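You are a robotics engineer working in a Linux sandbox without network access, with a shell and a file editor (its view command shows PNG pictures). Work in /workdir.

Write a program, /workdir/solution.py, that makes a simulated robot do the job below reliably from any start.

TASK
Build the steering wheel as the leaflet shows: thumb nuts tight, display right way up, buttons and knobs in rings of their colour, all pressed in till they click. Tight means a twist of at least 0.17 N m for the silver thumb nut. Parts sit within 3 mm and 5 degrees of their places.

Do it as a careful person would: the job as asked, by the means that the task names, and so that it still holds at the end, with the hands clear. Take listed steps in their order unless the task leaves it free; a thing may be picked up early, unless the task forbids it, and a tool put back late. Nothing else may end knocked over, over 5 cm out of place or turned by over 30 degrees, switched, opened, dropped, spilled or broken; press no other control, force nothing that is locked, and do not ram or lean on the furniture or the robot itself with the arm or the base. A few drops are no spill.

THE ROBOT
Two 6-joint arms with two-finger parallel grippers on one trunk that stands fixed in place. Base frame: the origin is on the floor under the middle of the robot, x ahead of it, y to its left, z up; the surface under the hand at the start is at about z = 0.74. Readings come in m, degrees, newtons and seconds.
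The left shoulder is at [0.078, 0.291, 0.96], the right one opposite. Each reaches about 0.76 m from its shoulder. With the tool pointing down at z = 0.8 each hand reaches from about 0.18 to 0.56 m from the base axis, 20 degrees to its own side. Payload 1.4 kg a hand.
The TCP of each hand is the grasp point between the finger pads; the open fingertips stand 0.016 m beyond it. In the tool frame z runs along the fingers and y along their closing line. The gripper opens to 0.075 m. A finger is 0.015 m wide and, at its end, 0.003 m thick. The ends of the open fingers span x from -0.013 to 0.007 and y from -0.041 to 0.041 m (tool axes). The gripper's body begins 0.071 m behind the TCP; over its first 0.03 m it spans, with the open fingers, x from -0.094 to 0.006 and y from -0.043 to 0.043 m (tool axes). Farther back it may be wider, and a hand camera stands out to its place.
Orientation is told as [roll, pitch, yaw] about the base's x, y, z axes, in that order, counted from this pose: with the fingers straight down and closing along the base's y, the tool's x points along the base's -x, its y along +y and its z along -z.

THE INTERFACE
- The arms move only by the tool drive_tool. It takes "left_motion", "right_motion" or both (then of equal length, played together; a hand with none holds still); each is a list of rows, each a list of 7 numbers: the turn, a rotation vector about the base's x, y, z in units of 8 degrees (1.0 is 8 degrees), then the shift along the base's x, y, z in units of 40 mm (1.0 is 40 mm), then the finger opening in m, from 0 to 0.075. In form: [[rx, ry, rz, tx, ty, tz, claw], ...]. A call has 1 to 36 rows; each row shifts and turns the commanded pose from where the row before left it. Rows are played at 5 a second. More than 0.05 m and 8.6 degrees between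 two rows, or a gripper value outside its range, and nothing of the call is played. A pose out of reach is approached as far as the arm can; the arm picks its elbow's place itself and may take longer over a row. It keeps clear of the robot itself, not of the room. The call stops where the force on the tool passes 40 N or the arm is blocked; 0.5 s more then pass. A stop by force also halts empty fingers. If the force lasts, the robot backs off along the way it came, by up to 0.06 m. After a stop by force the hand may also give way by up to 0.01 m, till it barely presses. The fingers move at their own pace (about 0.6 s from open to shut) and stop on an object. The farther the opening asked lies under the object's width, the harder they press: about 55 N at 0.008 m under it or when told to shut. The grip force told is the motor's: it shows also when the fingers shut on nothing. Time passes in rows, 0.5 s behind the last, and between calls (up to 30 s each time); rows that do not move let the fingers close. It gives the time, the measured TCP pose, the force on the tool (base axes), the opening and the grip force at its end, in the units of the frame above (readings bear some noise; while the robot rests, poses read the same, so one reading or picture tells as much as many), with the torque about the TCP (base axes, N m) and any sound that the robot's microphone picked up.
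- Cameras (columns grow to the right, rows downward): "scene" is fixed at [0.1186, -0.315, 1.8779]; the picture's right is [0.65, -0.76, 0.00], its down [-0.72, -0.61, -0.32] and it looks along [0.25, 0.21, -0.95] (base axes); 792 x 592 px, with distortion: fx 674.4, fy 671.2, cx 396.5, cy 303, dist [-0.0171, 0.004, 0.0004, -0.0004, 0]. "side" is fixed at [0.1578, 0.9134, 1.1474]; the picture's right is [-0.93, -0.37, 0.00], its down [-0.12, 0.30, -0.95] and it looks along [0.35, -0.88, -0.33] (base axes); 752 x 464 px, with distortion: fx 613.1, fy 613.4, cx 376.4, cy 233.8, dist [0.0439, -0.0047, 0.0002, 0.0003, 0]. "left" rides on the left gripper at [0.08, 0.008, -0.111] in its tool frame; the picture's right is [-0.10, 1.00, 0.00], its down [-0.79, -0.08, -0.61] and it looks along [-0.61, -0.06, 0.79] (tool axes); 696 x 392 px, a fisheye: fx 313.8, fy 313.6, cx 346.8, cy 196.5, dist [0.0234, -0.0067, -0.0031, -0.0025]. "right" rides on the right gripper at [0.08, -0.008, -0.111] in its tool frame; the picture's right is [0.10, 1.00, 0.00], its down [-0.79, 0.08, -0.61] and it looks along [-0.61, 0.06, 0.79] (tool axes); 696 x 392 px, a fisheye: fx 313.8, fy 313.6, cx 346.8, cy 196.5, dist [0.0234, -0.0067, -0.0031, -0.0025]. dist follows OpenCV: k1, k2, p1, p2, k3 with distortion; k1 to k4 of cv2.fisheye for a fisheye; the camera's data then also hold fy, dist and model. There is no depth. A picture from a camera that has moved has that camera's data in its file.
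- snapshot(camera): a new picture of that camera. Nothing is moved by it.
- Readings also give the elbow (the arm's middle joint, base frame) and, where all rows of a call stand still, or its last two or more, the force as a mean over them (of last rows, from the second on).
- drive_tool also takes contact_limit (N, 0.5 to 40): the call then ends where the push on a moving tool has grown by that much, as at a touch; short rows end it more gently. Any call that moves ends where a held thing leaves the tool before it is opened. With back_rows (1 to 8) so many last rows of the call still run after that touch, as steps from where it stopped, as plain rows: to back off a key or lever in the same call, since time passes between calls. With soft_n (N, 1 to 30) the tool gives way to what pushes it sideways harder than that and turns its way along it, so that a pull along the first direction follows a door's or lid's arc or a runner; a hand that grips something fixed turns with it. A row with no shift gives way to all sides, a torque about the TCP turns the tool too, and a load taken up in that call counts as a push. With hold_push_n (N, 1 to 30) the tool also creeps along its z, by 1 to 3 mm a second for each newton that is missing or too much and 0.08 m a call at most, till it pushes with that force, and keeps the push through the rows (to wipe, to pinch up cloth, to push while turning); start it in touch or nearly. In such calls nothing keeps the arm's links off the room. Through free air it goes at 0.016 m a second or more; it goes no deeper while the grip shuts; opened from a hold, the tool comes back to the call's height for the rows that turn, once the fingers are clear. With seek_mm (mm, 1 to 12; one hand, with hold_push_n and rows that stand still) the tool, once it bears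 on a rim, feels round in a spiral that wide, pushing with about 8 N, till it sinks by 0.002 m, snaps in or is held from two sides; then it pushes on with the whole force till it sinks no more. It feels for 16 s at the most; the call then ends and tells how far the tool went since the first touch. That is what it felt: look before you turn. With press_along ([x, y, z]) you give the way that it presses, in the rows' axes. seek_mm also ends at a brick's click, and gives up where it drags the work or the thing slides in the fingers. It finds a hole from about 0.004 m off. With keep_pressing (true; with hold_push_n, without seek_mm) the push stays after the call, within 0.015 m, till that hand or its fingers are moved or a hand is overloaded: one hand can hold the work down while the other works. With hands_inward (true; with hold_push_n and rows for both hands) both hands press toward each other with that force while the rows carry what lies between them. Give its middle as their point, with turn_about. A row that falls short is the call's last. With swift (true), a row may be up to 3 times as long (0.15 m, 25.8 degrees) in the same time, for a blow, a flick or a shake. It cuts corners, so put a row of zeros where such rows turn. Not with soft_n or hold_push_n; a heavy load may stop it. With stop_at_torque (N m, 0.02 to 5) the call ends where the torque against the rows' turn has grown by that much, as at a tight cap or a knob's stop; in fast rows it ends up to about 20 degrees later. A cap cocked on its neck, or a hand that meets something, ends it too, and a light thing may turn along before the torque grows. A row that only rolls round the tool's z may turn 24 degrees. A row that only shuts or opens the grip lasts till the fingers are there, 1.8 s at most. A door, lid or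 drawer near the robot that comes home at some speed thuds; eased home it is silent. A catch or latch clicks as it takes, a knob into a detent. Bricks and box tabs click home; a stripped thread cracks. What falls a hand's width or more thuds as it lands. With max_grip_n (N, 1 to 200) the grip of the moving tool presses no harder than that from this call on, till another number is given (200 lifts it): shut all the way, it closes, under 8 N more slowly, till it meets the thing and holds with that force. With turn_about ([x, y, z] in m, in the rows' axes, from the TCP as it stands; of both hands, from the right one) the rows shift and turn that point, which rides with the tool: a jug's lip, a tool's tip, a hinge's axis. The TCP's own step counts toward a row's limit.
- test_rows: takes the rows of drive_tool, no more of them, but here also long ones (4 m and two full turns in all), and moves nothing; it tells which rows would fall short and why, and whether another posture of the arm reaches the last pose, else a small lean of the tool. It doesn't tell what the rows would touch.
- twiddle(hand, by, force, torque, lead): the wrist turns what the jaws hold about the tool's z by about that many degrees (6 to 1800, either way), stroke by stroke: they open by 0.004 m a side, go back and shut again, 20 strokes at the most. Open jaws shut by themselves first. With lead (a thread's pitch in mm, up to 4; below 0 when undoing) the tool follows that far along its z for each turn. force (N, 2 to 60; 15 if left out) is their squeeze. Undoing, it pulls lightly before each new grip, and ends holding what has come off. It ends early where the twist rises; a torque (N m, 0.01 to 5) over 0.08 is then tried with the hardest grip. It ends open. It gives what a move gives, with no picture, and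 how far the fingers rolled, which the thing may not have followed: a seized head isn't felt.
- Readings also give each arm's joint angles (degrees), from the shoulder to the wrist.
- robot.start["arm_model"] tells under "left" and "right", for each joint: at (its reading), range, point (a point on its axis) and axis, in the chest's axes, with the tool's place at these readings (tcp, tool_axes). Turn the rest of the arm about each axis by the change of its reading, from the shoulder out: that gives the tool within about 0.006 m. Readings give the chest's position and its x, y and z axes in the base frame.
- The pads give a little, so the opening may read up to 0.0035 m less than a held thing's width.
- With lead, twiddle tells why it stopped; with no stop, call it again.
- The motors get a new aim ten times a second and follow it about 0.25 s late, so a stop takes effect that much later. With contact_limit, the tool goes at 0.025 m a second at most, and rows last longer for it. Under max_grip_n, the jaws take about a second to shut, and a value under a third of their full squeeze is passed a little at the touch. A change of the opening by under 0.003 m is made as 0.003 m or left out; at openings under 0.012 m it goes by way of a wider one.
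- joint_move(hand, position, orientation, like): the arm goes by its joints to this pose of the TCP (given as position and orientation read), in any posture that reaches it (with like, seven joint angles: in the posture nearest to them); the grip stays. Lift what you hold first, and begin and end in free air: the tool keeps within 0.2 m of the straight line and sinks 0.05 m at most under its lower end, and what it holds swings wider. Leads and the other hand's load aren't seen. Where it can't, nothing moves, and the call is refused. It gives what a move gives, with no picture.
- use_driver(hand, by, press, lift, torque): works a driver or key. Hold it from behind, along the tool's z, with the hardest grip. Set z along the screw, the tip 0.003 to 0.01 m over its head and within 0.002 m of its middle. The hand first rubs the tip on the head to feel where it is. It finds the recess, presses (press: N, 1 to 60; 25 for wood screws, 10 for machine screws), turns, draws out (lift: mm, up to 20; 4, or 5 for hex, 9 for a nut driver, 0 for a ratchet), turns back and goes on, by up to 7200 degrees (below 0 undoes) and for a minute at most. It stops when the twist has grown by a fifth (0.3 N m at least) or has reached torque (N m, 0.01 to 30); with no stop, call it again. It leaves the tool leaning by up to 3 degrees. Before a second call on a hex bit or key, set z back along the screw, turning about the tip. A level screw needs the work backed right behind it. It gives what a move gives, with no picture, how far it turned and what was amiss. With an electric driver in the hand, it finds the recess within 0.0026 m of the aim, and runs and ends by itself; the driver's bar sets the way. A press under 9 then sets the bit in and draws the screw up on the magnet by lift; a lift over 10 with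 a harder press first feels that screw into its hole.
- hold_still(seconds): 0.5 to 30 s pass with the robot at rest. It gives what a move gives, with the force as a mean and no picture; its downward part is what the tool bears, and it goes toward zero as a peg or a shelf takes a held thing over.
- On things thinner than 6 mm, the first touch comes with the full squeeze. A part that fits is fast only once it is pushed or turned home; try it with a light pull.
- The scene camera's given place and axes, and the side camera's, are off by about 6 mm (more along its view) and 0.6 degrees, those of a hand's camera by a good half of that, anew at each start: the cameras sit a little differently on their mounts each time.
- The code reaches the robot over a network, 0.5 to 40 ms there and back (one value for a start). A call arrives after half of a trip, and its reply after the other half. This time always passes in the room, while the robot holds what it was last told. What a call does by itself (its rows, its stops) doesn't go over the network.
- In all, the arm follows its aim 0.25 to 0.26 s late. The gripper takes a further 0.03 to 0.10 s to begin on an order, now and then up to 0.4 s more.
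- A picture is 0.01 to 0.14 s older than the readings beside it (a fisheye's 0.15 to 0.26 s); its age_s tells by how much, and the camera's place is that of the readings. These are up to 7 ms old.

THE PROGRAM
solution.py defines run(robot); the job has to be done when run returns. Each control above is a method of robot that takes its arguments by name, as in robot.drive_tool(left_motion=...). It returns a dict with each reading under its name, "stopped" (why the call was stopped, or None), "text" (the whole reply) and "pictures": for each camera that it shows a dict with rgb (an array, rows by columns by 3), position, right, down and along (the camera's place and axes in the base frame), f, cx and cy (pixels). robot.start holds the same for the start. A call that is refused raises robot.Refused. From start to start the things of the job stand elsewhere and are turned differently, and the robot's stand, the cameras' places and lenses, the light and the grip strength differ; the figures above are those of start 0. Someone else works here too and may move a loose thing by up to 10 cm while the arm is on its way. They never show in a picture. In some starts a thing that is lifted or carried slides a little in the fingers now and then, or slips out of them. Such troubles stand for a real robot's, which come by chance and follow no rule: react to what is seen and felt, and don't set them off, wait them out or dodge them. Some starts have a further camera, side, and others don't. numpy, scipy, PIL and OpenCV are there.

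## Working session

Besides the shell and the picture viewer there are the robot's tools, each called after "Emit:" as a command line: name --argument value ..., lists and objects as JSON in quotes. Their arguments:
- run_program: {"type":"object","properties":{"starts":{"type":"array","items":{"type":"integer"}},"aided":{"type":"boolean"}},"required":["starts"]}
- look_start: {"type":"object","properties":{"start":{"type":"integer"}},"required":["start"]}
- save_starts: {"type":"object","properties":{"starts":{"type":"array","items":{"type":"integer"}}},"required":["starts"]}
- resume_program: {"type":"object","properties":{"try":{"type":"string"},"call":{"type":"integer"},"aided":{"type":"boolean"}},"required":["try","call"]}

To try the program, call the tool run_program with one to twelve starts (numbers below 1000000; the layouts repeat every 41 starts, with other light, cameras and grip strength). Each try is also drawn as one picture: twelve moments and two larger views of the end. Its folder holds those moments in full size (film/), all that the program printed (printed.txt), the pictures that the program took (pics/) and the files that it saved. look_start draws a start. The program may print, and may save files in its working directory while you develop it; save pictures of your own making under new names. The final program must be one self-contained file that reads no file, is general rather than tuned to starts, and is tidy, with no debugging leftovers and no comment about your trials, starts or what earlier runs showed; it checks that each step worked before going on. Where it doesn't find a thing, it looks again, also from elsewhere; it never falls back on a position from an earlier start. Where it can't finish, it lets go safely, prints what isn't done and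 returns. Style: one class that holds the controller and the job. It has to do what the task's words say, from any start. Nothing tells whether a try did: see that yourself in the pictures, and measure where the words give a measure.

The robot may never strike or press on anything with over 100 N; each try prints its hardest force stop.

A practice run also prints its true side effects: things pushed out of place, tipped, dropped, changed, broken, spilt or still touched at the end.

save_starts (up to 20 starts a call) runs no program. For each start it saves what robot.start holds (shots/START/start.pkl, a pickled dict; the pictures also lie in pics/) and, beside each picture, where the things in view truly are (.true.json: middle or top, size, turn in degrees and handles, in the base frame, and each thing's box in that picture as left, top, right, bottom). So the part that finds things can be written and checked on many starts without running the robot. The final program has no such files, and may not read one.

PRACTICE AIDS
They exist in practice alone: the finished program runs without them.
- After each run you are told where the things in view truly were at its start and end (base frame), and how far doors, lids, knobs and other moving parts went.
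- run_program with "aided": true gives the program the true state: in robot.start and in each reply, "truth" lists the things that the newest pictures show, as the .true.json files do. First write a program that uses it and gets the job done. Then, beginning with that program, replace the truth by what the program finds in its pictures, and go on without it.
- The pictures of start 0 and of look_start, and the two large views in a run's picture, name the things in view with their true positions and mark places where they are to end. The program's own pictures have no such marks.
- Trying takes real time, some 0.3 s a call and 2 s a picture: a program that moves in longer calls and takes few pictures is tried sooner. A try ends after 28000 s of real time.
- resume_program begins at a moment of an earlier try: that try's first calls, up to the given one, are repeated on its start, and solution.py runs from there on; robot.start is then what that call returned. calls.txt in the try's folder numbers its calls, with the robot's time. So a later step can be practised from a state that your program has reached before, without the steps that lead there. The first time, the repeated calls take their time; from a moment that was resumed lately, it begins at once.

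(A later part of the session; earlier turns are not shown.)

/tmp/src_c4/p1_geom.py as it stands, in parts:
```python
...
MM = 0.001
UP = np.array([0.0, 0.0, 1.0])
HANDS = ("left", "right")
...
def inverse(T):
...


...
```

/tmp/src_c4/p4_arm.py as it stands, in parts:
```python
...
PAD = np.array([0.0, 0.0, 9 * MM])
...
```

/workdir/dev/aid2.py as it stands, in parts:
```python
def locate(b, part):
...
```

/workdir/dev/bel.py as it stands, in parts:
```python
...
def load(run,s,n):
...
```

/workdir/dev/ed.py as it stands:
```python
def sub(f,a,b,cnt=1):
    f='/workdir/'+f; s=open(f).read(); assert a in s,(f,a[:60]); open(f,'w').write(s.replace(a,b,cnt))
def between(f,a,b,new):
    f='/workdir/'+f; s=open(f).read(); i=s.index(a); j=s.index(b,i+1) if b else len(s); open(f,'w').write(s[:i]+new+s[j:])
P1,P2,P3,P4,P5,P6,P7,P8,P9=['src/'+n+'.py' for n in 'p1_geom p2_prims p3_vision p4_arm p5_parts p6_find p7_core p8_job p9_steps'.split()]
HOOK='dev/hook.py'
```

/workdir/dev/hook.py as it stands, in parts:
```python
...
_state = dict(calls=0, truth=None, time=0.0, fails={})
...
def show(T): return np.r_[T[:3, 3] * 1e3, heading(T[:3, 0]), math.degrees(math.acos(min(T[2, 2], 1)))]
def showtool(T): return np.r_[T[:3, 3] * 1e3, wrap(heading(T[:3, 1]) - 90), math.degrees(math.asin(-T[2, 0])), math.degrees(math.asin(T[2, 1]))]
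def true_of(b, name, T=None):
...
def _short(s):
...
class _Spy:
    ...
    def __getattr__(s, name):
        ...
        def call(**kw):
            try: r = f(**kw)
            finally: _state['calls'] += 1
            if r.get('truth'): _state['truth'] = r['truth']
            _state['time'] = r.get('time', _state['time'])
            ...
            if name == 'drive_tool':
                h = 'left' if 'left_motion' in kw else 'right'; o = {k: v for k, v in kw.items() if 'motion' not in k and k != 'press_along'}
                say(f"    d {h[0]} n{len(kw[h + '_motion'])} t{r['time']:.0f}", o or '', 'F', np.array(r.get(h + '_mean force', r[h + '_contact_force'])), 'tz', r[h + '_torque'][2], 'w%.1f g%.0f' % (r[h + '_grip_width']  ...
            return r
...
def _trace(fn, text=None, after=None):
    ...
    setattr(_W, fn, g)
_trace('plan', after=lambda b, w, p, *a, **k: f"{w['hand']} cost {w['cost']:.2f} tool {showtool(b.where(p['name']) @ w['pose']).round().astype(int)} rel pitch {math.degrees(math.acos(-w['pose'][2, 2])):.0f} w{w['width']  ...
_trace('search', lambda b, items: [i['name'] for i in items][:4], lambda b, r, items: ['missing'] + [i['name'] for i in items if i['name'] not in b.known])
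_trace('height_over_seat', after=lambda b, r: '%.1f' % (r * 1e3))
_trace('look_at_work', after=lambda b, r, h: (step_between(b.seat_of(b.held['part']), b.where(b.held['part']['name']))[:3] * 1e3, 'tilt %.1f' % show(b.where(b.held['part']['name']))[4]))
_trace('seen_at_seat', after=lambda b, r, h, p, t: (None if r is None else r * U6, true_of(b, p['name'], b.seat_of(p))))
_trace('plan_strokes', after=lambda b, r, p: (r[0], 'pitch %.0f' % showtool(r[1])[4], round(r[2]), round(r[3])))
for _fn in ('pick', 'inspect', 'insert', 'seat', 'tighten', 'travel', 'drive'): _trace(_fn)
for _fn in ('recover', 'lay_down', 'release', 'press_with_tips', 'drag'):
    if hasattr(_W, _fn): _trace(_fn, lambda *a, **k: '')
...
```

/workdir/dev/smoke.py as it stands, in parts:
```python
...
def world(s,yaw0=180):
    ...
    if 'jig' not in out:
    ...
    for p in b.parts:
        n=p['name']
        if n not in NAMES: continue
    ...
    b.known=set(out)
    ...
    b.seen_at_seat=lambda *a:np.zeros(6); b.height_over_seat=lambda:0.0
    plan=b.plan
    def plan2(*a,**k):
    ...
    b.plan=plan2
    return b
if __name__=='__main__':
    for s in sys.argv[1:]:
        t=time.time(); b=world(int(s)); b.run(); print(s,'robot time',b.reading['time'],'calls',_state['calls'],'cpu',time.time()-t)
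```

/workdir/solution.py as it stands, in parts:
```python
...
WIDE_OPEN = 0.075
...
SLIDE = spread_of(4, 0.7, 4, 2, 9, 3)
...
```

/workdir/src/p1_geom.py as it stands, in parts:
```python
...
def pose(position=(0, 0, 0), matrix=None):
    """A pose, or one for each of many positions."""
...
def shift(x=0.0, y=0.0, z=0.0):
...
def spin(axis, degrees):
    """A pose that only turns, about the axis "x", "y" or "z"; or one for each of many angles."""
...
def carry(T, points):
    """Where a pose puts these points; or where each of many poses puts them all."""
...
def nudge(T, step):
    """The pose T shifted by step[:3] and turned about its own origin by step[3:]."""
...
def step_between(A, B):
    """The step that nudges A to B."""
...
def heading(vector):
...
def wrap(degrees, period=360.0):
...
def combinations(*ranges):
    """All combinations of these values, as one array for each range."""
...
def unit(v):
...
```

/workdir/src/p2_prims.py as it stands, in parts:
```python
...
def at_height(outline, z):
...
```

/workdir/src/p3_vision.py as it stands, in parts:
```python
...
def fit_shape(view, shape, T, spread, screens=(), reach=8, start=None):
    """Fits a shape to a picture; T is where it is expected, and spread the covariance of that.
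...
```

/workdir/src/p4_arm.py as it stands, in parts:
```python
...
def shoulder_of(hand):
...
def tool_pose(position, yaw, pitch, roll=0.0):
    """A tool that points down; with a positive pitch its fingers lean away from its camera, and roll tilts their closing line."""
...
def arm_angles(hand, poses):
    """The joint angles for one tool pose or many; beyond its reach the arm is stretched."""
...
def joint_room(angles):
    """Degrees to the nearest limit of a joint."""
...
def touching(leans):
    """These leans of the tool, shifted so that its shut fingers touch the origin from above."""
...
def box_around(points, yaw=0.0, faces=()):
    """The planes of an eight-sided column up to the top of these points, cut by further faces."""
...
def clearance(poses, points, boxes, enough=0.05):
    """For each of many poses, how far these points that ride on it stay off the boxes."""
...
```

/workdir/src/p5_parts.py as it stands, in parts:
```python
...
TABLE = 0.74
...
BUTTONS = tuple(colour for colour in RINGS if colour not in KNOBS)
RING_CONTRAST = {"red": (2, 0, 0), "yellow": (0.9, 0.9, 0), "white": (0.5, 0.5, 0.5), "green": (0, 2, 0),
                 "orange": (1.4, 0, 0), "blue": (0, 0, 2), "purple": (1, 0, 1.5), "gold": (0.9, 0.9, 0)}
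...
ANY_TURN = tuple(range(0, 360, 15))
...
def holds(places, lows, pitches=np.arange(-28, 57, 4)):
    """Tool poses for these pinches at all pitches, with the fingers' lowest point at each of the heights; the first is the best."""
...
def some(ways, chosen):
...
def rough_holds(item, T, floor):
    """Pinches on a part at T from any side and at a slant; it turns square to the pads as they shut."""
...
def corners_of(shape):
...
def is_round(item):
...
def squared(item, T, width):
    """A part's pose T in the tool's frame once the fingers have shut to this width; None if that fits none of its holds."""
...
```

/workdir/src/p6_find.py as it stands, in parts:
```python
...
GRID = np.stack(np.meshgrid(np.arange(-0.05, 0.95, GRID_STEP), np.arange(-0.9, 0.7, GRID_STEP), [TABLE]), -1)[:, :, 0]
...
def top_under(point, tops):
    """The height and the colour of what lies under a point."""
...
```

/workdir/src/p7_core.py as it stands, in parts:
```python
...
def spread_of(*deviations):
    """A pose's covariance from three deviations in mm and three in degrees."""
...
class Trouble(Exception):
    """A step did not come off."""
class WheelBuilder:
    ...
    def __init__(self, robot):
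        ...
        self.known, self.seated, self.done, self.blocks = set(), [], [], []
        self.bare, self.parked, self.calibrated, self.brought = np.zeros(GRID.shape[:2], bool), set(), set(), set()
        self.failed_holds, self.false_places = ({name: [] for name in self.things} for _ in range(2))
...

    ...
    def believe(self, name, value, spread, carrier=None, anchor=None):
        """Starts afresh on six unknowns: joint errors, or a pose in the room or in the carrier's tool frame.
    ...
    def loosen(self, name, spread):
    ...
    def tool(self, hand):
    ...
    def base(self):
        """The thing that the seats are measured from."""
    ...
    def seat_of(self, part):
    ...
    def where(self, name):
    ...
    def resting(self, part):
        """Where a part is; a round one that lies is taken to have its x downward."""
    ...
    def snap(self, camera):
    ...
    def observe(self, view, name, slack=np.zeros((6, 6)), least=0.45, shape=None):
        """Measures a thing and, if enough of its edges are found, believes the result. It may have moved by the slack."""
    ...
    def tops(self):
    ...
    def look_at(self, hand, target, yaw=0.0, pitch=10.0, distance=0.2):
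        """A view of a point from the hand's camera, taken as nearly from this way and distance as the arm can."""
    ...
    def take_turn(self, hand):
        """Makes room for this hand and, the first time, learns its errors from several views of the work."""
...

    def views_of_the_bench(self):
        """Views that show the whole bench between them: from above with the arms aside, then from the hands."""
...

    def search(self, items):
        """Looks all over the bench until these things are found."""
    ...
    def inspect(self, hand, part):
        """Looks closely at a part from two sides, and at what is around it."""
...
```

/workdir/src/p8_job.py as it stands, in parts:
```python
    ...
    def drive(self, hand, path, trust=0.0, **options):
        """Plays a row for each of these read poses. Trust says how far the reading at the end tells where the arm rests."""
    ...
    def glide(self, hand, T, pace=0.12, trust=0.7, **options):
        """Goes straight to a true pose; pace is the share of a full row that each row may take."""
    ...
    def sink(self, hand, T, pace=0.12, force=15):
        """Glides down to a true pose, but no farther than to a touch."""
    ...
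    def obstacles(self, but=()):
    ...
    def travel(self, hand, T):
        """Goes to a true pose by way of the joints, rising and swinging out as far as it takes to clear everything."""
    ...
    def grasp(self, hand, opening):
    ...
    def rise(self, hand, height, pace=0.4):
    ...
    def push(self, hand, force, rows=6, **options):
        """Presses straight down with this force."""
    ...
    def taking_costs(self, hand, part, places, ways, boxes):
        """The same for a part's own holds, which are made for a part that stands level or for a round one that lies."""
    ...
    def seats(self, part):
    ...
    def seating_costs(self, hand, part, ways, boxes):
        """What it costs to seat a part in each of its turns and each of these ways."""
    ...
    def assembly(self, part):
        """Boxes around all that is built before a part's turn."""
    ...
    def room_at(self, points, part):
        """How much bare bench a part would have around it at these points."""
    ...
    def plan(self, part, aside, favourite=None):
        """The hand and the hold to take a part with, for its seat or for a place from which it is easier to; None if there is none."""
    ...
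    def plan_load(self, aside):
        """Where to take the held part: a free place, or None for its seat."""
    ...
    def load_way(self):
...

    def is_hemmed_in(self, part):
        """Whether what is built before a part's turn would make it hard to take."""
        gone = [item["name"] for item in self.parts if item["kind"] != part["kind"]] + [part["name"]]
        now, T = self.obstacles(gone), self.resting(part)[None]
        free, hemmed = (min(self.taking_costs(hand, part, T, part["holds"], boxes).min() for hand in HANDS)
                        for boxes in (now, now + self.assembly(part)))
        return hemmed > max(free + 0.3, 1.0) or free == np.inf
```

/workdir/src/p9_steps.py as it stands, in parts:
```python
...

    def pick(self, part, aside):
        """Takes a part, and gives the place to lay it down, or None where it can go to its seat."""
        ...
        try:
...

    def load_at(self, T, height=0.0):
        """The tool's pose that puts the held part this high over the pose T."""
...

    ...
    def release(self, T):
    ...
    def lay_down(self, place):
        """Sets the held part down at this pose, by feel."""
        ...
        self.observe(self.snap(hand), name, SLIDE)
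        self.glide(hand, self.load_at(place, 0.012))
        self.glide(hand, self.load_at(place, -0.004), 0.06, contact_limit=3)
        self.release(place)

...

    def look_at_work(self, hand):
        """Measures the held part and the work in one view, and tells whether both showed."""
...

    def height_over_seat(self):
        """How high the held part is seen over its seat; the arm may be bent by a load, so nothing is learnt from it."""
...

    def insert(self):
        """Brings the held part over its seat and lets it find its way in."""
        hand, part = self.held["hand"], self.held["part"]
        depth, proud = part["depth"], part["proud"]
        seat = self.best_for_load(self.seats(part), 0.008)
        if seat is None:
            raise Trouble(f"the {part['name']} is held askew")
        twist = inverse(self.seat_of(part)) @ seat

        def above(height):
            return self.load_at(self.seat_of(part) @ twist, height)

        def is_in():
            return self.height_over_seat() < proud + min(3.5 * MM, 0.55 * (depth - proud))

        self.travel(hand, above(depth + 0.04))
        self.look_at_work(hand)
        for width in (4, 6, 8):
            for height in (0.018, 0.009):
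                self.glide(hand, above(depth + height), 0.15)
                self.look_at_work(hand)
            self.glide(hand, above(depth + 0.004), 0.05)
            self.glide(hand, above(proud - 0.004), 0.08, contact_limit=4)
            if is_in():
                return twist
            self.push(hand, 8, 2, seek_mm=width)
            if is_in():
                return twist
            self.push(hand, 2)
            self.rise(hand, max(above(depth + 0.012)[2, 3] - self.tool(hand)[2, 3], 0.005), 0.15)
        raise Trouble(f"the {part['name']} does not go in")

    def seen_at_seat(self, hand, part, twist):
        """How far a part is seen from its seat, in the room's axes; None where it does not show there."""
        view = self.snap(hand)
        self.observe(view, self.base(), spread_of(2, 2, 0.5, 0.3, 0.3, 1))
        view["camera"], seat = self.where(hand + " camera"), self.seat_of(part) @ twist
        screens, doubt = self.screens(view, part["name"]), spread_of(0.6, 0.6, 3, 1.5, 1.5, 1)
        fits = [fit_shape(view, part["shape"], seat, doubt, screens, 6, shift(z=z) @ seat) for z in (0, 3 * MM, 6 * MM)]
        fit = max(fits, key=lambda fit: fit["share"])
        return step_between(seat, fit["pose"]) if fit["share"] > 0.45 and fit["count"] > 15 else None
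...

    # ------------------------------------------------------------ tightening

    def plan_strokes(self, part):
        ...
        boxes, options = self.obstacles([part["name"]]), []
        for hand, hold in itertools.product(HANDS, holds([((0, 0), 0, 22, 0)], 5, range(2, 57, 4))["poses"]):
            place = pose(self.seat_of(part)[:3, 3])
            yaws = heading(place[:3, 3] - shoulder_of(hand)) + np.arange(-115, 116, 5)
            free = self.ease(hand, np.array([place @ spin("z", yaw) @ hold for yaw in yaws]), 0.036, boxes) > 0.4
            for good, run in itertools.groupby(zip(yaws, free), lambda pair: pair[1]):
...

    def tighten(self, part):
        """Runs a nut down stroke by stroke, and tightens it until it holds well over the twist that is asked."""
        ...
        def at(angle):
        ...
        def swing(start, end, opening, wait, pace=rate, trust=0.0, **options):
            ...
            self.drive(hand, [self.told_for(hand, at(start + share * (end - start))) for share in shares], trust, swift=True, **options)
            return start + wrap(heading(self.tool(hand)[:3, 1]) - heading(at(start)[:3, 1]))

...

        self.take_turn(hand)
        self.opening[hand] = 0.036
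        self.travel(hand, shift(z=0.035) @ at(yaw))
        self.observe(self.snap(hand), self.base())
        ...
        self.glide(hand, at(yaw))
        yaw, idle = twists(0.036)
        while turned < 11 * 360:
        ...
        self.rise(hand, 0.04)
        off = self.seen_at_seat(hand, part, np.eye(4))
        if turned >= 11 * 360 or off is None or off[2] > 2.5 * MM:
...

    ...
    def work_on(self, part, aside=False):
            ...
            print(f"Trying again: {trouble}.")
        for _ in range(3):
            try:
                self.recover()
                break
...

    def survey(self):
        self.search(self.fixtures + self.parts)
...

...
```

```bash
cd /workdir && python - <<'E'
import sys; sys.path.insert(0,'dev')
from ed import *
between(P8,'    def is_hemmed_in(',None,'''    def is_hemmed_in(self, part):
        """Whether what is built before a part's turn would cover it or make it hard to take."""
        gone = [item["name"] for item in self.parts if item["kind"] != part["kind"]] + [part["name"]]
        now, built, T = self.obstacles(gone), self.assembly(part), self.resting(part)
        rough = rough_holds(part, T, top_under(T[:3, 3], self.tops())[0]) if "core" in part else some(part["holds"], [])

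        def easiest(boxes):
            return min(np.r_[self.taking_costs(hand, part, T[None], part["holds"], boxes)[0],
                             self.costs(hand, T[None], rough, boxes)[0] + rough["fault"] + DETOUR].min() for hand in HANDS)

        return clearance(T[None], corners_of(part["shape"]), built)[0] < 0.002 or easiest(now + built) >= max(easiest(now) + 0.3, 1.0)
''')
between(P9,'    def pick(self','    def load_at(','''    def locate(self, part, aside):
        """Looks closely at a part with the hand that is to take it, and gives the plan for that."""
        if part["name"] not in self.known:
            self.search([part])
        if part["name"] not in self.known:
            raise Trouble(f"the {part['name']} is nowhere to be seen")
        way, looked = self.plan(part, aside), []
        hand = way["hand"] if way else min(HANDS, key=lambda hand: np.linalg.norm(self.centre(part) - shoulder_of(hand)))
        while hand not in looked:
            looked.append(hand)
            self.take_turn(hand)
            self.inspect(hand, part)
            way = self.plan(part, aside, hand)
            hand = way["hand"] if way else hand
        self.take_turn(hand)
        return way

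    def approach(self, hand, name, hold, opening):
        """Brings the tool to just over a pose on a thing, looking at that thing on the way down."""
        def above(height):
            T = self.resting(self.things[name]) @ hold
            return pose(height * unit(UP - T[2, 1] * T[:3, 1])) @ T

        self.opening[hand] = min(opening, WIDE_OPEN)
        self.travel(hand, above(0.045))
        for height in (0.022, 0.011):
            if not self.observe(self.snap(hand), name):
                raise Trouble(f"the {name} does not show under the fingers")
            self.sink(hand, above(height), 0.15)
        return above

    def pick(self, part, way):
        """Takes a part in the planned way, lifts it and sees how it sits in the fingers."""
        name, hand = part["name"], way["hand"]
        self.failed_holds[name].append((hand, self.resting(part) @ way["poses"]))
        above = self.approach(hand, name, way["poses"], way["widths"] + SPARE)
        self.sink(hand, above(0.0), force=8)
        if self.tool(hand)[2, 3] > above(0.007)[2, 3]:
            raise Trouble(f"the fingers met something beside the {name}")
        source, width = self.resting(part), self.grasp(hand, 0.0)
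        in_hand = inverse(self.tool(hand)) @ source
        square = squared(part, in_hand, width)
        if not 0.8 * part["holds"]["widths"].min() - 1 * MM < width < 1.1 * way["widths"] + 3 * MM:
            self.grasp(hand, way["widths"] + SPARE)
            raise Trouble(f"the fingers did not shut on the {name}")
        self.believe(name, in_hand, spread_of(1.5, 1.5, 1.5, 2, 3, 2), hand)
        self.held = {"hand": hand, "part": part, "width": width, "source": source}
        if source[2, 3] > TABLE + 0.018 and "blocks" in part:
            self.blocks.append(box_around(carry(source, at_height(part["blocks"], 0) * MM), heading(source[:3, 0])))
        self.rise(hand, 0.035, 0.3)
        self.held["width"] = self.reading[hand + "_grip_width"]
        square = squared(part, in_hand, self.held["width"])
        self.held["square"] = square is not None
        if self.held["square"]:
            self.believe(name, square, spread_of(1.5, 1.0, 1.5, 1.5, 3, 1.5), hand)
        self.observe(self.snap(hand), name, SLIDE if self.held["square"] else spread_of(3, 3, 3, 12, 12, 12))
        self.failed_holds[name].pop()

    def drag(self, part):
        """Draws a part that no hand can take towards free bench in easy reach, with the shut fingers on its top."""
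        name, T, options = part["name"], self.resting(part), []
        centre, boxes = self.centre(part), self.obstacles([name])
        spots = centre + 0.6 * (carry(T, part["paint"][0][0][::5]) - centre) * (not is_round(part))
        spots[:, 2] = carry(T, corners_of(part["shape"]))[:, 2].max()
        moves = carry(spin("z", range(0, 360, 15)), [(0.07, 0, 0)])[:, 0]
        room = np.min([self.room_at(centre + share * moves, part) for share in (0.5, 1.0)], axis=0)
        leans = touching(tool_pose((0, 0, 0), *combinations(range(0, 360, 15), range(-20, 51, 10), range(-70, 71, 10))))
        for hand in HANDS:
            reach = np.linalg.norm((centre + moves - shoulder_of(hand))[:, :2], axis=1)
            move = moves[np.argmax(np.minimum(room, 0.02) - 0.4 * abs(reach - 0.35))]
            spot = spots[np.argmax(spots @ move)]
            costs = self.costs(hand, pose([spot, spot + move]), {"poses": leans, "widths": np.zeros(len(leans))}, boxes, 0.0)
            costs = costs.max(0) + leans[:, 2, 2]
            options.append((costs.min(), hand, pose(spot) @ leans[costs.argmin()], move))
        cost, hand, start, move = min(options, key=lambda option: option[0])
        if cost == np.inf:
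            raise Trouble(f"no hand reaches the {name}")
        self.take_turn(hand)
        above = self.approach(hand, name, inverse(T) @ start, 0.0)
        self.sink(hand, above(-0.005), 0.08, 4)
        self.glide(hand, pose(move) @ self.tool(hand), 0.1, 1.0, hold_push_n=3, press_along=[0, 0, -1])
        self.rise(hand, 0.04)
        self.believe(name, pose(0.7 * move) @ self.where(name), spread_of(20, 20, 3, 5, 5, 20))

''')
sub(P9,'''        in_hand = inverse(self.tool(hand)) @ source
        square = squared(part, in_hand, width)
''','''        in_hand = inverse(self.tool(hand)) @ source
''')
sub(P9,'''        self.glide(hand, self.load_at(place, 0.012))
        self.glide(hand, self.load_at(place, -0.004), 0.06, contact_limit=3)''','''        self.sink(hand, self.load_at(place, 0.012))
        self.sink(hand, self.load_at(place, -0.004), 0.06, 3)''')
between(P9,'    def look_at_work(','    def height_over_seat','''    def see_base(self, view):
        return self.observe(view, self.base(), spread_of(0.6, 0.6, 0.3, 0.2, 0.2, 0.5))

    def look_at_work(self, hand):
        """Measures the held part and the work in one view, and tells whether the work showed."""
        view, name = self.snap(hand), self.held["part"]["name"]
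        self.loosen(name, spread_of(0.2, 0.1, 0.2, 0.2, 0.4, 0.2))
        self.observe(view, name, SLIDE)
        return self.see_base(view)

''')
between(P9,'    def insert(self','    # ------------------------------------------------------------ tightening','''    def insert(self):
        """Brings the held part over its seat and lets it find its way in."""
        hand, part, clicks = self.held["hand"], self.held["part"], self.clicks
        depth, proud = part["depth"], part["proud"]
        twist = spin("z", part["turns"][self.seating_costs(hand, part, self.load_way(), self.obstacles()).argmin()])

        def above(height):
            return self.load_at(self.seat_of(part) @ twist, height)

        def is_in():
            return self.clicks > clicks or self.height_over_seat() < proud + min(3.5 * MM, 0.55 * (depth - proud))

        self.travel(hand, above(depth + 0.04))
        self.brought.add(part["name"])
        for width in (4, 6, 8):
            seen = self.look_at_work(hand)
            for height in (0.018, 0.009):
                self.sink(hand, above(depth + height), 0.15)
                seen |= self.look_at_work(hand)
            if not seen:
                self.distrust(hand)
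                raise Trouble(f"the seat of the {part['name']} does not show")
            self.sink(hand, above(depth + 0.004), 0.05)
            self.sink(hand, above(proud - 0.004), 0.08, 4)
            if is_in():
                return
            self.push(hand, 8, 2, seek_mm=width)
            if is_in():
                return
            self.push(hand, 2)
            self.rise(hand, max(above(depth + 0.025)[2, 3] - self.tool(hand)[2, 3], 0.005), 0.15)
        raise Trouble(f"the {part['name']} does not go in")

    def seat(self):
        """Seats the held part, and presses it home at once if the hold suits that."""
        hand, part, clicks = self.held["hand"], self.held["part"], self.clicks
        self.insert()
        for force in (20, 30):
            if part["kind"] in CLICKING and self.clicks == clicks and self.tool(hand)[2, 2] < -0.86:
                self.push(hand, force)
        if self.clicks > clicks:
            self.clicked.add(part["name"])
        self.push(hand, 2)
        self.release(self.where(part["name"]))
        return hand

    def seen_at_seat(self, hand, part):
        """How far a part is seen from its seat, in the room's axes; None where it does not show there."""
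        view = self.snap(hand)
        self.see_base(view)
        view["camera"], seat = self.where(hand + " camera"), self.seat_of(part)
        screens, doubt = self.screens(view, part["name"]), spread_of(0.6, 0.6, 4, 1.5, 1.5, 1)
        fits = [fit_shape(view, part["shape"], seat, doubt, screens, 6, shift(z=z) @ seat) for z in np.arange(0, 0.013, 0.003)]
        fit = max(fits, key=lambda fit: fit["share"])
        return step_between(seat, fit["pose"]) if fit["share"] > 0.45 and fit["count"] > 15 else None

    def confirm(self, hand, part, slack=3 * MM):
        """Counts a part as seated if it is seen down at its seat, from where the hand is or from elsewhere."""
        name, point = part["name"], self.seat_of(part)[:3, 3]
        if name in self.seated:
            self.seated.remove(name)
        self.known.add(name)
        self.believe(name, self.seat_of(part), spread_of(0.5, 0.5, 0.5, 0.3, 0.3, 1), anchor=self.base())
        for yaw in (None, 50, -50):
            if yaw is not None:
                self.look_at(hand, point, yaw, 20, 0.17 + np.linalg.norm(corners_of(part["shape"]), axis=1).max())
            off = self.seen_at_seat(hand, part)
            if off is not None and off[2] < part["proud"] + slack:
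                self.believe(name, nudge(self.seat_of(part), off), spread_of(0.5, 0.5, 0.5, 0.3, 0.3, 1), anchor=self.base())
                self.seated.append(name)
                return
        self.clicked.discard(name)
        raise Trouble(f"the {name} does not sit at its seat")

    def press_home(self, part):
        """Presses on a seated part with the shut fingers until it clicks, and gives the hand that did."""
        point, clicks = self.seat_of(part)[:3, 3] + corners_of(part["shape"])[:, 2].max() * UP, self.clicks
        leans = touching(tool_pose((0, 0, 0), *combinations(ANY_TURN, range(-12, 51, 6))))
        way = {"poses": leans, "widths": np.zeros(len(leans))}
        costs = {hand: self.costs(hand, pose([point + 4 * MM * UP]), way, self.obstacles(), 0.0)[0] + 3 * leans[:, 2, 2]
                 + 0.2 * (hand in self.parked) for hand in HANDS}
        hand = min(HANDS, key=lambda hand: costs[hand].min())
        if costs[hand].min() == np.inf:
            raise Trouble(f"no hand can press the {part['name']}")
        on_base = inverse(self.where(self.base())) @ pose(point) @ leans[costs[hand].argmin()]
        self.take_turn(hand)
        above = self.approach(hand, self.base(), on_base, 0.0)
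        self.sink(hand, above(-0.006), 0.08, 4)
        for force in (18, 30):
            if self.clicks == clicks:
                self.push(hand, force)
        if self.clicks == clicks:
            self.drive(hand, [shift(z=-depth * MM) @ self.aim[hand] for depth in range(3, 31, 3)], 1.0)
        if self.clicks > clicks:
            self.clicked.add(part["name"])
        self.rise(hand, 0.045)
        return hand

''')
sub(P9,'holds([((0, 0), 0, 22, 0)], 5, range(2, 57, 4))','holds([((0, 0), 0, 22, 0)], [4], range(2, 57, 4))')
sub(P9,'''np.array([place @ spin("z", yaw) @ hold for yaw in yaws]), 0.036''','''place @ spin("z", yaws) @ hold, 0.036''')
between(P9,'''        self.opening[hand] = 0.036
        self.travel(hand, shift(z=0.035) @ at(yaw))''','        yaw, idle = twists','''        self.approach(hand, self.base(), inverse(self.where(self.base())) @ at(yaw), 0.036)
        self.sink(hand, at(yaw))
''')
between(P9,'        off = self.seen_at_seat(hand, part, np.eye(4))','    def survey(','''        self.confirm(hand, part)
        if turned >= 11 * 360 or self.value[part["name"]][2, 3] > self.seat_of(part)[2, 3] + 2.5 * MM:
            raise Trouble(f"the {part['name']} is not tight")

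    # ------------------------------------------------------------ the job

    def recover(self):
        """Gets the hands clear, and lays down what they hold."""
        for hand in HANDS:
            if hand not in self.parked:
                self.rise(hand, 0.04)
        if self.held:
            try:
                place = self.plan_load(True)
            except Trouble:
                place = self.held["source"]
            self.lay_down(place)

    def advance(self, part, aside):
        """Moves a part on by one step: within reach, to a better place, or to its seat and fast."""
        name = part["name"]
        if name not in self.seated:
            way = self.locate(part, aside)
            if np.linalg.norm(self.where(name)[:3, 3] - self.seat_of(part)[:3, 3]) < part["proud"] + 3 * MM:
                hand = min(HANDS, key=lambda hand: hand in self.parked)
            elif way is None:
                return self.drag(part)
            else:
                self.pick(part, way)
                place = self.plan_load(aside)
                if place is not None:
                    return self.lay_down(place)
                hand = self.seat()
            self.confirm(hand, part)
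        if part["kind"] == "nut":
            self.tighten(part)
        elif part["kind"] in CLICKING and name not in self.clicked:
            self.confirm(self.press_home(part), part)
            if name not in self.clicked:
                raise Trouble(f"the {name} did not click")
        self.done.append(name)

    def work_on(self, part, aside=False):
        """Advances a part and tells whether that went well; if not, gets ready for another try."""
        try:
            self.advance(part, aside)
            return True
        except (Trouble, self.robot.Refused) as trouble:
            print(f"Trying again: {trouble}.")
        for _ in range(3):
            try:
                self.recover()
                break
            except (Trouble, self.robot.Refused):
                continue
        return False

''')
sub(P9,'''            for _ in range(3):
                if part["name"] in self.known and self.is_hemmed_in(part):
                    self.work_on(part, aside=True)''','''            for _ in range(4):
                if part["name"] not in self.known or not self.is_hemmed_in(part):
                    break
                self.work_on(part, aside=True)''')
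sub(P9,'return start + wrap(heading(self.tool(hand)[:3, 1]) - heading(at(start)[:3, 1]))','return start + wrap(heading(self.tool(hand)[:3, 1]) - heading(at((start + end) / 2)[:3, 1])) + (end - start) / 2')
sub(P5,'RING_CONTRAST =','CLICKING = ("button", "knob", "display", "grip")\nRING_CONTRAST =')
sub(P7,'self.bare, self.parked, self.calibrated, self.brought = np.zeros(GRID.shape[:2], bool), set(), set(), set()','self.parked, self.calibrated, self.brought, self.clicked = set(), set(), set(), set()\n        self.bare = np.zeros(GRID.shape[:2], bool)')
sub(P7,'    def views_of_the_bench','''    def distrust(self, hand):
        """Has this hand learn its errors anew."""
        self.calibrated.discard(hand)
        self.loosen(hand + " offset", np.eye(6) * math.radians(0.7) ** 2)

    def views_of_the_bench''')
between(HOOK,"_trace('plan',","_trace('search'",'''_trace('plan', after=lambda b, w, p, *a, **k: w and f"{w['hand']} cost {w['cost']:.2f} tool {showtool(b.resting(p) @ w['poses']).round().astype(int)} rel pitch {math.degrees(math.acos(-w['poses'][2, 2])):.0f} w{w['widths'] * 1e3:.1f} " + ('seat' if w['straight'] else 'relay' if 'lying' in w else 'ROUGH %.0f %.0f' % tuple(np.degrees(np.arcsin(w['poses'][[0, 2], 1])))))
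_trace('plan_load', after=lambda b, w, a: f"sq{b.held.get('square')} w{b.held['width'] * 1e3:.1f} " + ('seat' if w is None else f"place {show(w).round().astype(int)} tool {showtool(b.load_at(w)).round().astype(int)}"))
''')
sub(HOOK,"after=lambda b, r, h, p, t: (None","after=lambda b, r, h, p: (None")
sub(HOOK,"('pick', 'inspect',","('pick', 'locate', 'confirm', 'advance', 'approach', 'inspect',")
sub(HOOK,"'press_with_tips', 'drag'","'press_home', 'drag', 'distrust'")
sub(HOOK,"_short(r.get('stopped') or ''), extra or '')","'HEARD ' + str(extra.pop('heard')) if 'heard' in extra else '', _short(r.get('stopped') or ''), extra or '')")
sub(HOOK,"return np.r_[T[:3, 3] * 1e3, wrap(heading(T[:3, 1]) - 90), math.degrees(math.asin(-T[2, 0])), math.degrees(math.asin(T[2, 1]))]","return np.r_[T[:3, 3] * 1e3, wrap(heading(T[:3, 1]) - 90), math.degrees(math.atan2(-T[2, 0], -T[2, 2])), math.degrees(math.asin(T[2, 1]))]")
between('dev/smoke.py','    plan=b.plan','    return b','''    pick=b.pick
    def pick2(p,w):
        f.want=(w['widths'] if 'lying' in w else p['holds']['widths'][0] if not is_round(p) or abs(w['poses'][2,1])<.6 else w['widths'])-.001; pick(p,w)
    b.pick=pick2
''')
sub('dev/smoke.py',"print(s,'robot time',b.reading['time'],'calls',_state['calls'],'cpu',time.time()-t)","print(s,'robot time %.0f'%b.reading['time'],'calls',_state['calls'],'cpu %.0f'%(time.time()-t),flush=True)")
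sub('dev/smoke.py',"t=time.time(); b=world(int(s))","_log=open(f'log{s}.txt','w'); _state['fails']={}; t=time.time(); b=world(int(s))")
E
timeout 550 python dev/smoke.py 0 2 8; grep -h "====\|plan\|TROUBLE\|BEYOND\|drag" /tmp/smoke/log2.txt | cut -c1-170 | tail -40
```

```text
The steering wheel is built.
0 robot time 1351 calls 545 cpu 30
Stopped: the display could not be fitted.
Not done: display, left grip, right grip.
2 robot time 1835 calls 1248 cpu 19
The steering wheel is built.
8 robot time 1349 calls 1804 cpu 40
[1117] ==== display  t1587
[1117]   plan -> right cost 2.20 tool [ 590 -379  772   66   27    0] rel pitch 27 w45.8 ROUGH -6 0
[1119]   plan -> right cost 2.20 tool [ 590 -379  772   66   27    0] rel pitch 27 w45.8 ROUGH -6 0
[1125]   plan_load -> sqTrue w42.0 place [ 454 -324  748  180    0] tool [ 448 -324  768    0   27    0]
[1130] ==== display  t1616
[1130]   plan -> right cost 2.00 tool [ 453 -324  765    0    9    0] rel pitch 9 w43.0 ROUGH 0 0
[1132]   plan -> right cost 2.00 tool [ 453 -324  765    0    9    0] rel pitch 9 w43.0 ROUGH 0 0
[1138]   plan_load -> sqTrue w42.0 place [ 454 -324  748  180    0] tool [ 453 -324  765    0    9    0]
[1143] ==== display  t1640
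[1143]   plan -> right cost 2.00 tool [ 453 -324  765    0    9    0] rel pitch 9 w43.0 ROUGH 0 0
[1145]   plan -> right cost 2.00 tool [ 453 -324  765    0    9    0] rel pitch 9 w43.0 ROUGH 0 0
[1151]   plan_load -> sqTrue w42.0 place [ 454 -324  748  180    0] tool [ 453 -324  765    0    9    0]
[1156] ==== display  t1664
[1156]   plan -> right cost 2.00 tool [ 453 -324  765    0    9    0] rel pitch 9 w43.0 ROUGH 0 0
[1158]   plan -> right cost 2.00 tool [ 453 -324  765    0    9    0] rel pitch 9 w43.0 ROUGH 0 0
[1164]   plan_load -> sqTrue w42.0 place [ 454 -324  748  180    0] tool [ 453 -324  765    0    9    0]
[1169] ==== display  t1688
[1169]   plan -> right cost 2.00 tool [ 453 -324  765    0    9    0] rel pitch 9 w43.0 ROUGH 0 0
[1171]   plan -> right cost 2.00 tool [ 453 -324  765    0    9    0] rel pitch 9 w43.0 ROUGH 0 0
[1177]   plan_load -> sqTrue w42.0 place [ 454 -324  748  180    0] tool [ 453 -324  765    0    9    0]
[1182] ==== display  t1712
[1182]   plan -> right cost 2.00 tool [ 453 -324  765    0    9    0] rel pitch 9 w43.0 ROUGH 0 0
[1184]   plan -> right cost 2.00 tool [ 453 -324  765    0    9    0] rel pitch 9 w43.0 ROUGH 0 0
[1190]   plan_load -> sqTrue w42.0 place [ 454 -324  748  180    0] tool [ 453 -324  765    0    9    0]
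[1195] ==== display  t1736
[1195]   plan -> right cost 2.00 tool [ 453 -324  765    0    9    0] rel pitch 9 w43.0 ROUGH 0 0
[1197]   plan -> right cost 2.00 tool [ 453 -324  765    0    9    0] rel pitch 9 w43.0 ROUGH 0 0
[1203]   plan_load -> sqTrue w42.0 place [ 454 -324  748  180    0] tool [ 453 -324  765    0    9    0]
[1208] ==== display  t1760
[1208]   plan -> right cost 2.00 tool [ 453 -324  765    0    9    0] rel pitch 9 w43.0 ROUGH 0 0
[1210]   plan -> right cost 2.00 tool [ 453 -324  765    0    9    0] rel pitch 9 w43.0 ROUGH 0 0
[1216]   plan_load -> sqTrue w42.0 place [ 454 -324  748  180    0] tool [ 453 -324  765    0    9    0]
[1221] ==== display  t1783
[1221]   plan -> right cost 2.00 tool [ 453 -324  765    0    9    0] rel pitch 9 w43.0 ROUGH 0 0
[1223]   plan -> right cost 2.00 tool [ 453 -324  765    0    9    0] rel pitch 9 w43.0 ROUGH 0 0
[1229]   plan_load -> sqTrue w42.0 place [ 454 -324  748  180    0] tool [ 453 -324  765    0    9    0]
[1234] ==== display  t1807
[1234]   plan -> right cost 2.00 tool [ 453 -324  765    0    9    0] rel pitch 9 w43.0 ROUGH 0 0
[1236]   plan -> right cost 2.00 tool [ 453 -324  765    0    9    0] rel pitch 9 w43.0 ROUGH 0 0
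[1242]   plan_load -> sqTrue w42.0 place [ 454 -324  748  180    0] tool [ 453 -324  765    0    9    0]
```

```bash
cd /workdir && cat > dev/p4.py <<'E'
import sys; sys.path.insert(0,'/workdir/dev')
from smoke import *
for s in range(41):
    b=world(s); out=[]; J=b.where('jig'); b.known={'jig','rack','tray','leaflet'}
    for p in b.parts:
        n=p['name']
        c={h:b.seating_costs(h,p,p['holds'],b.obstacles([n])).min(0)+p['holds']['fault'] for h in HANDS}
        h=min(HANDS,key=lambda h:c[h].min()); best=c[h].min()
        if best>.6:
            S=b.seats(p); P=(S[:,None]@p['holds']['poses']).reshape(-1,4,4)
            room={g:joint_room(arm_angles(g,P)).max().round() for g in HANDS}
            out.append(f"{n} {(S[0,:2,3]*1e3).round().astype(int)} c{best:.1f} room {room['left']:.0f}/{room['right']:.0f}")
        b.seated.append(n); b.known.add(n); b.value[n]=b.value['jig']@p['seat']
    print(s,show(J).round().astype(int)[[0,1,3]],'; '.join(out),flush=True)
E
python dev/p4.py
```

```text
0 [487 -43 -90] 
1 [ 447 -435 -136] 
2 [593  17 -90] display [655  17] cinf room -6/-6
3 [ 489 -139  -90] 
4 [576 -61 -90] display [638 -61] cinf room -6/-6
5 [496 -91 -90] 
6 [473  24 -91] 
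7 [533 -97 -90] display [595 -97] c1.3 room -6/14
8 [ 441 -115  -91] 
9 [538 -86 -90] display [600 -86] cinf room -6/4
10 [547   3 -90] display [609   3] cinf room -6/-6
11 [580 -83 -89] display [642 -83] cinf room -6/-6
12 [505 -50 -90] 
13 [ 538 -148  -90] display [ 600 -148] cinf room -6/-6
14 [484 -81 -89] 
15 [547 -32 -90] display [609 -32] cinf room -6/-6
16 [598  48 -90] display [660  48] cinf room -6/-6
17 [493  46 -90] 
18 [ 540 -136  -90] display [ 602 -136] cinf room -6/-6
19 [547 -32 -90] display [609 -32] cinf room -6/-6
20 [ 448 -143  -90] 
21 [440 -40 -90] 
22 [489  18 -90] 
23 [493  44 -91] 
24 [440   0 -90] 
25 [484  65 -90] 
26 [583  60 -89] display [645  61] cinf room -6/-6
27 [479  55 -91] 
28 [ 493 -149  -90] 
29 [ 500 -102  -90] 
30 [579 -37 -90] display [641 -37] cinf room -6/-6
31 [536  47 -90] display [598  47] cinf room 9/-6
32 [ 540 -153  -90] display [ 602 -153] cinf room -6/-6
33 [ 490 -100  -90] 
34 [499   7 -91] 
35 [590  -8 -91] display [652  -9] cinf room -6/-6
36 [488   6 -90] 
37 [442 -98 -91] 
38 [ 589 -139  -91] display [ 651 -140] cinf room -6/-6
39 [589 -49 -90] display [651 -49] cinf room -6/-6
40 [585 -37 -91] display [647 -38] cinf room -6/-6
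```

```bash
cd /workdir && cat > dev/p5.py <<'E'
import sys; sys.path.insert(0,'/workdir/dev')
from smoke import *
for s in (7,9,10,13,15,2,4,11,16,26,30,35,38,39,40):
    b=world(s); p=b.things['display']; S=b.seat_of(p); out=[]
    for pitches in ((0,),(-16,-8,0,8,16),range(-28,33,4),range(-28,57,4)):
        for need in (3,14):
            best=None
            for rho in range(0,35):
                for h in HANDS:
                    for yaw in (0,180):
                        for pitch in pitches:
                            T=S@shift(z=.008)@spin('x',rho)@tool_pose((0,0,0),yaw,pitch)@pose(-PAD)
                            if min(joint_room(arm_angles(h,shift(z=z)@T)) for z in (0,.03))>need: best=best or (rho,pitch)
                if best: break
            out.append(best)
    print(s,(S[:2,3]*1e3).round(),out)
E
python dev/p5.py
```

```text
7 [595. -97.] [(10, 0), (20, 0), (5, -16), (13, 16), (3, -28), (8, 32), (0, 56), (1, 56)]
9 [600. -86.] [(12, 0), (22, 0), (7, -16), (15, 16), (5, -28), (9, 32), (1, 56), (3, 56)]
10 [609.   3.] [None, None, (23, -16), (26, 16), (11, -28), (18, 32), (6, 56), (8, 56)]
13 [ 600. -148.] [(8, 0), (15, 0), (5, -16), (7, -16), (4, -28), (5, -28), (3, 48), (4, 56)]
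15 [609. -32.] [(31, 0), (33, 0), (13, -16), (22, 16), (9, -28), (15, 32), (5, 56), (7, 56)]
2 [655.  17.] [None, None, (26, -16), None, (23, -28), (28, 32), (19, 56), (21, 56)]
4 [638. -61.] [(22, 0), (34, 0), (18, -16), (26, 16), (16, -28), (20, 32), (12, 56), (14, 56)]
11 [642. -83.] [(22, 0), (32, 0), (18, -16), (24, 16), (17, -28), (18, -28), (14, 52), (16, 52)]
16 [660.  48.] [(29, 0), None, (24, -16), (32, 16), (23, -28), (26, 32), (19, 56), (21, 56)]
26 [645.  61.] [(24, 0), None, (19, -16), (27, 16), (17, -28), (21, 32), (14, 56), (16, 52)]
30 [641. -37.] [(32, 0), None, (20, -16), (29, 16), (18, -28), (22, 32), (14, 56), (16, 56)]
35 [652.  -9.] [None, None, (25, -16), None, (23, -28), (28, 32), (18, 56), (20, 56)]
38 [ 651. -140.] [(20, 0), (28, 0), (17, -16), (19, -16), (17, -28), (19, -28), (16, 40), (17, 44)]
39 [651. -49.] [(26, 0), None, (22, -16), (30, 16), (20, -28), (24, 32), (16, 56), (18, 56)]
40 [647. -38.] [(34, 0), None, (21, -16), (30, 16), (19, -28), (24, 32), (15, 56), (17, 56)]
```

```bash
cd /workdir && for s in 0 12 20 27; do awk '/====/{p=$3" "$4} /plan ->/{for(i=1;i<=NF;i++) if($i ~ /^w[0-9]/) w=$i; rp=$(NF-2)} / n1 t/{for(i=1;i<=NF;i++) if($i ~ /^w[0-9]/ && $(i+1) ~ /^g[3-9][0-9]/) printf "%s[%s %s %s] ", p,w,$i,$(i+1)}' runs/018_start$s/log.txt; echo; done | sed 's/ button//g; s/thumb //g' | cut -c1-1100; python - <<'E'
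import json
d=json.load(open('/workdir/shots/2/pics/000_scene.true.json')); d=d if isinstance(d,list) else d['things']
print([t for t in d if 'display' in t['name']])
E
```

```text
paddle bar[w20.0 w19.3 g54] spacer t87[w61.6 w61.3 g55] wheel plate[w32.0 w28.6 g55] clamp plate[w55.3 w55.2 g56] nut[w22.0 w21.6 g55] nut[w22.0 w21.6 g55] nut[w22.0 w21.3 g55] white[w18.0 w17.1 g55] white[w18.0 w16.8 g55] blue[w18.0 w16.8 g55] orange[w18.0 w17.1 g55] orange[w18.0 w16.8 g56] green[w18.0 w16.8 g55] white[w18.0 w16.8 g56] yellow[w18.0 w16.8 g55] yellow[w18.0 w16.5 g55] green[w18.0 w16.8 g55] green[w18.0 w16.8 g55] green[w18.0 w16.8 g55] green[w18.0 w16.8 g56] green[w18.0 w16.8 g56] green[w18.0 w16.8 g55] 
right grip[w28.0 w27.2 g55] paddle bar[w20.0 w19.2 g55] spacer t117[w61.6 w61.4 g55] wheel plate[w32.0 w28.7 g56] clamp plate[w61.6 w61.1 g55] nut[w22.0 w21.5 g55] nut[w22.0 w20.5 g55] nut[w22.0 w20.4 g55] white[w18.0 w16.5 g55] white[w18.0 w16.3 g56] orange[w18.0 w16.8 g56] orange[w18.0 w16.4 g55] red[w18.0 w16.9 g55] green[w18.0 w16.4 g55] white[w18.0 w17.0 g55] yellow[w18.0 w16.8 g55] yellow[w18.0 w16.7 g55] blue[w18.0 w16.3 g55] purple knob[w22.0 w21.6 g54] gold knob[w22.0 w21.0 g55] display t1786[w43.0 w43.2 g55] left grip[w30.0 w27.9 g55] right grip[w28.0 w27.1 g55] left grip[w28.0 w33.5 g55] left grip[w28.0 w33.4 g55] left grip[w28.0 w33.5 g55] 
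paddle bar[w20.0 w19.0 g58] spacer t88[w61.6 w61.2 g58] wheel plate[w32.0 w28.6 g58] 
paddle bar[w20.0 w19.2 g52] spacer t87[w61.6 w61.5 g52] wheel plate[w32.0 w28.8 g52] clamp plate[w61.6 w61.0 g52] clamp plate[w61.6 w61.0 g52] nut[w22.0 w21.5 g52] nut[w22.0 w21.7 g52] nut[w22.0 w20.3 g51] white[w18.0 w16.5 g52] blue[w18.0 w16.8 g52] yellow[w18.0 w17.0 g52] yellow[w18.0 w16.8 g52] red[w18.0 w16.8 g52] green[w18.0 w17.0 g52] orange[w18.0 w17.0 g52] red[w18.0 w16.8 g52] red[w18.0 w16.8 g52] red[w18.0 w16.8 g52] red[w18.0 w16.8 g52] purple knob[w22.0 w21.7 g52] gold knob[w22.0 w20.5 g52] left grip[w31.1 w27.8 g52] right grip[w28.0 w27.2 g52] 
[{'name': 'dash display', 'centre': [0.64, -0.386, 0.756], 'size': [0.082, 0.044, 0.024], 'yaw': -108.0, 'tilt': 0, 'foot_top_z': [0.744, 0.768], 'box': [497, 153, 542, 179]}]
```

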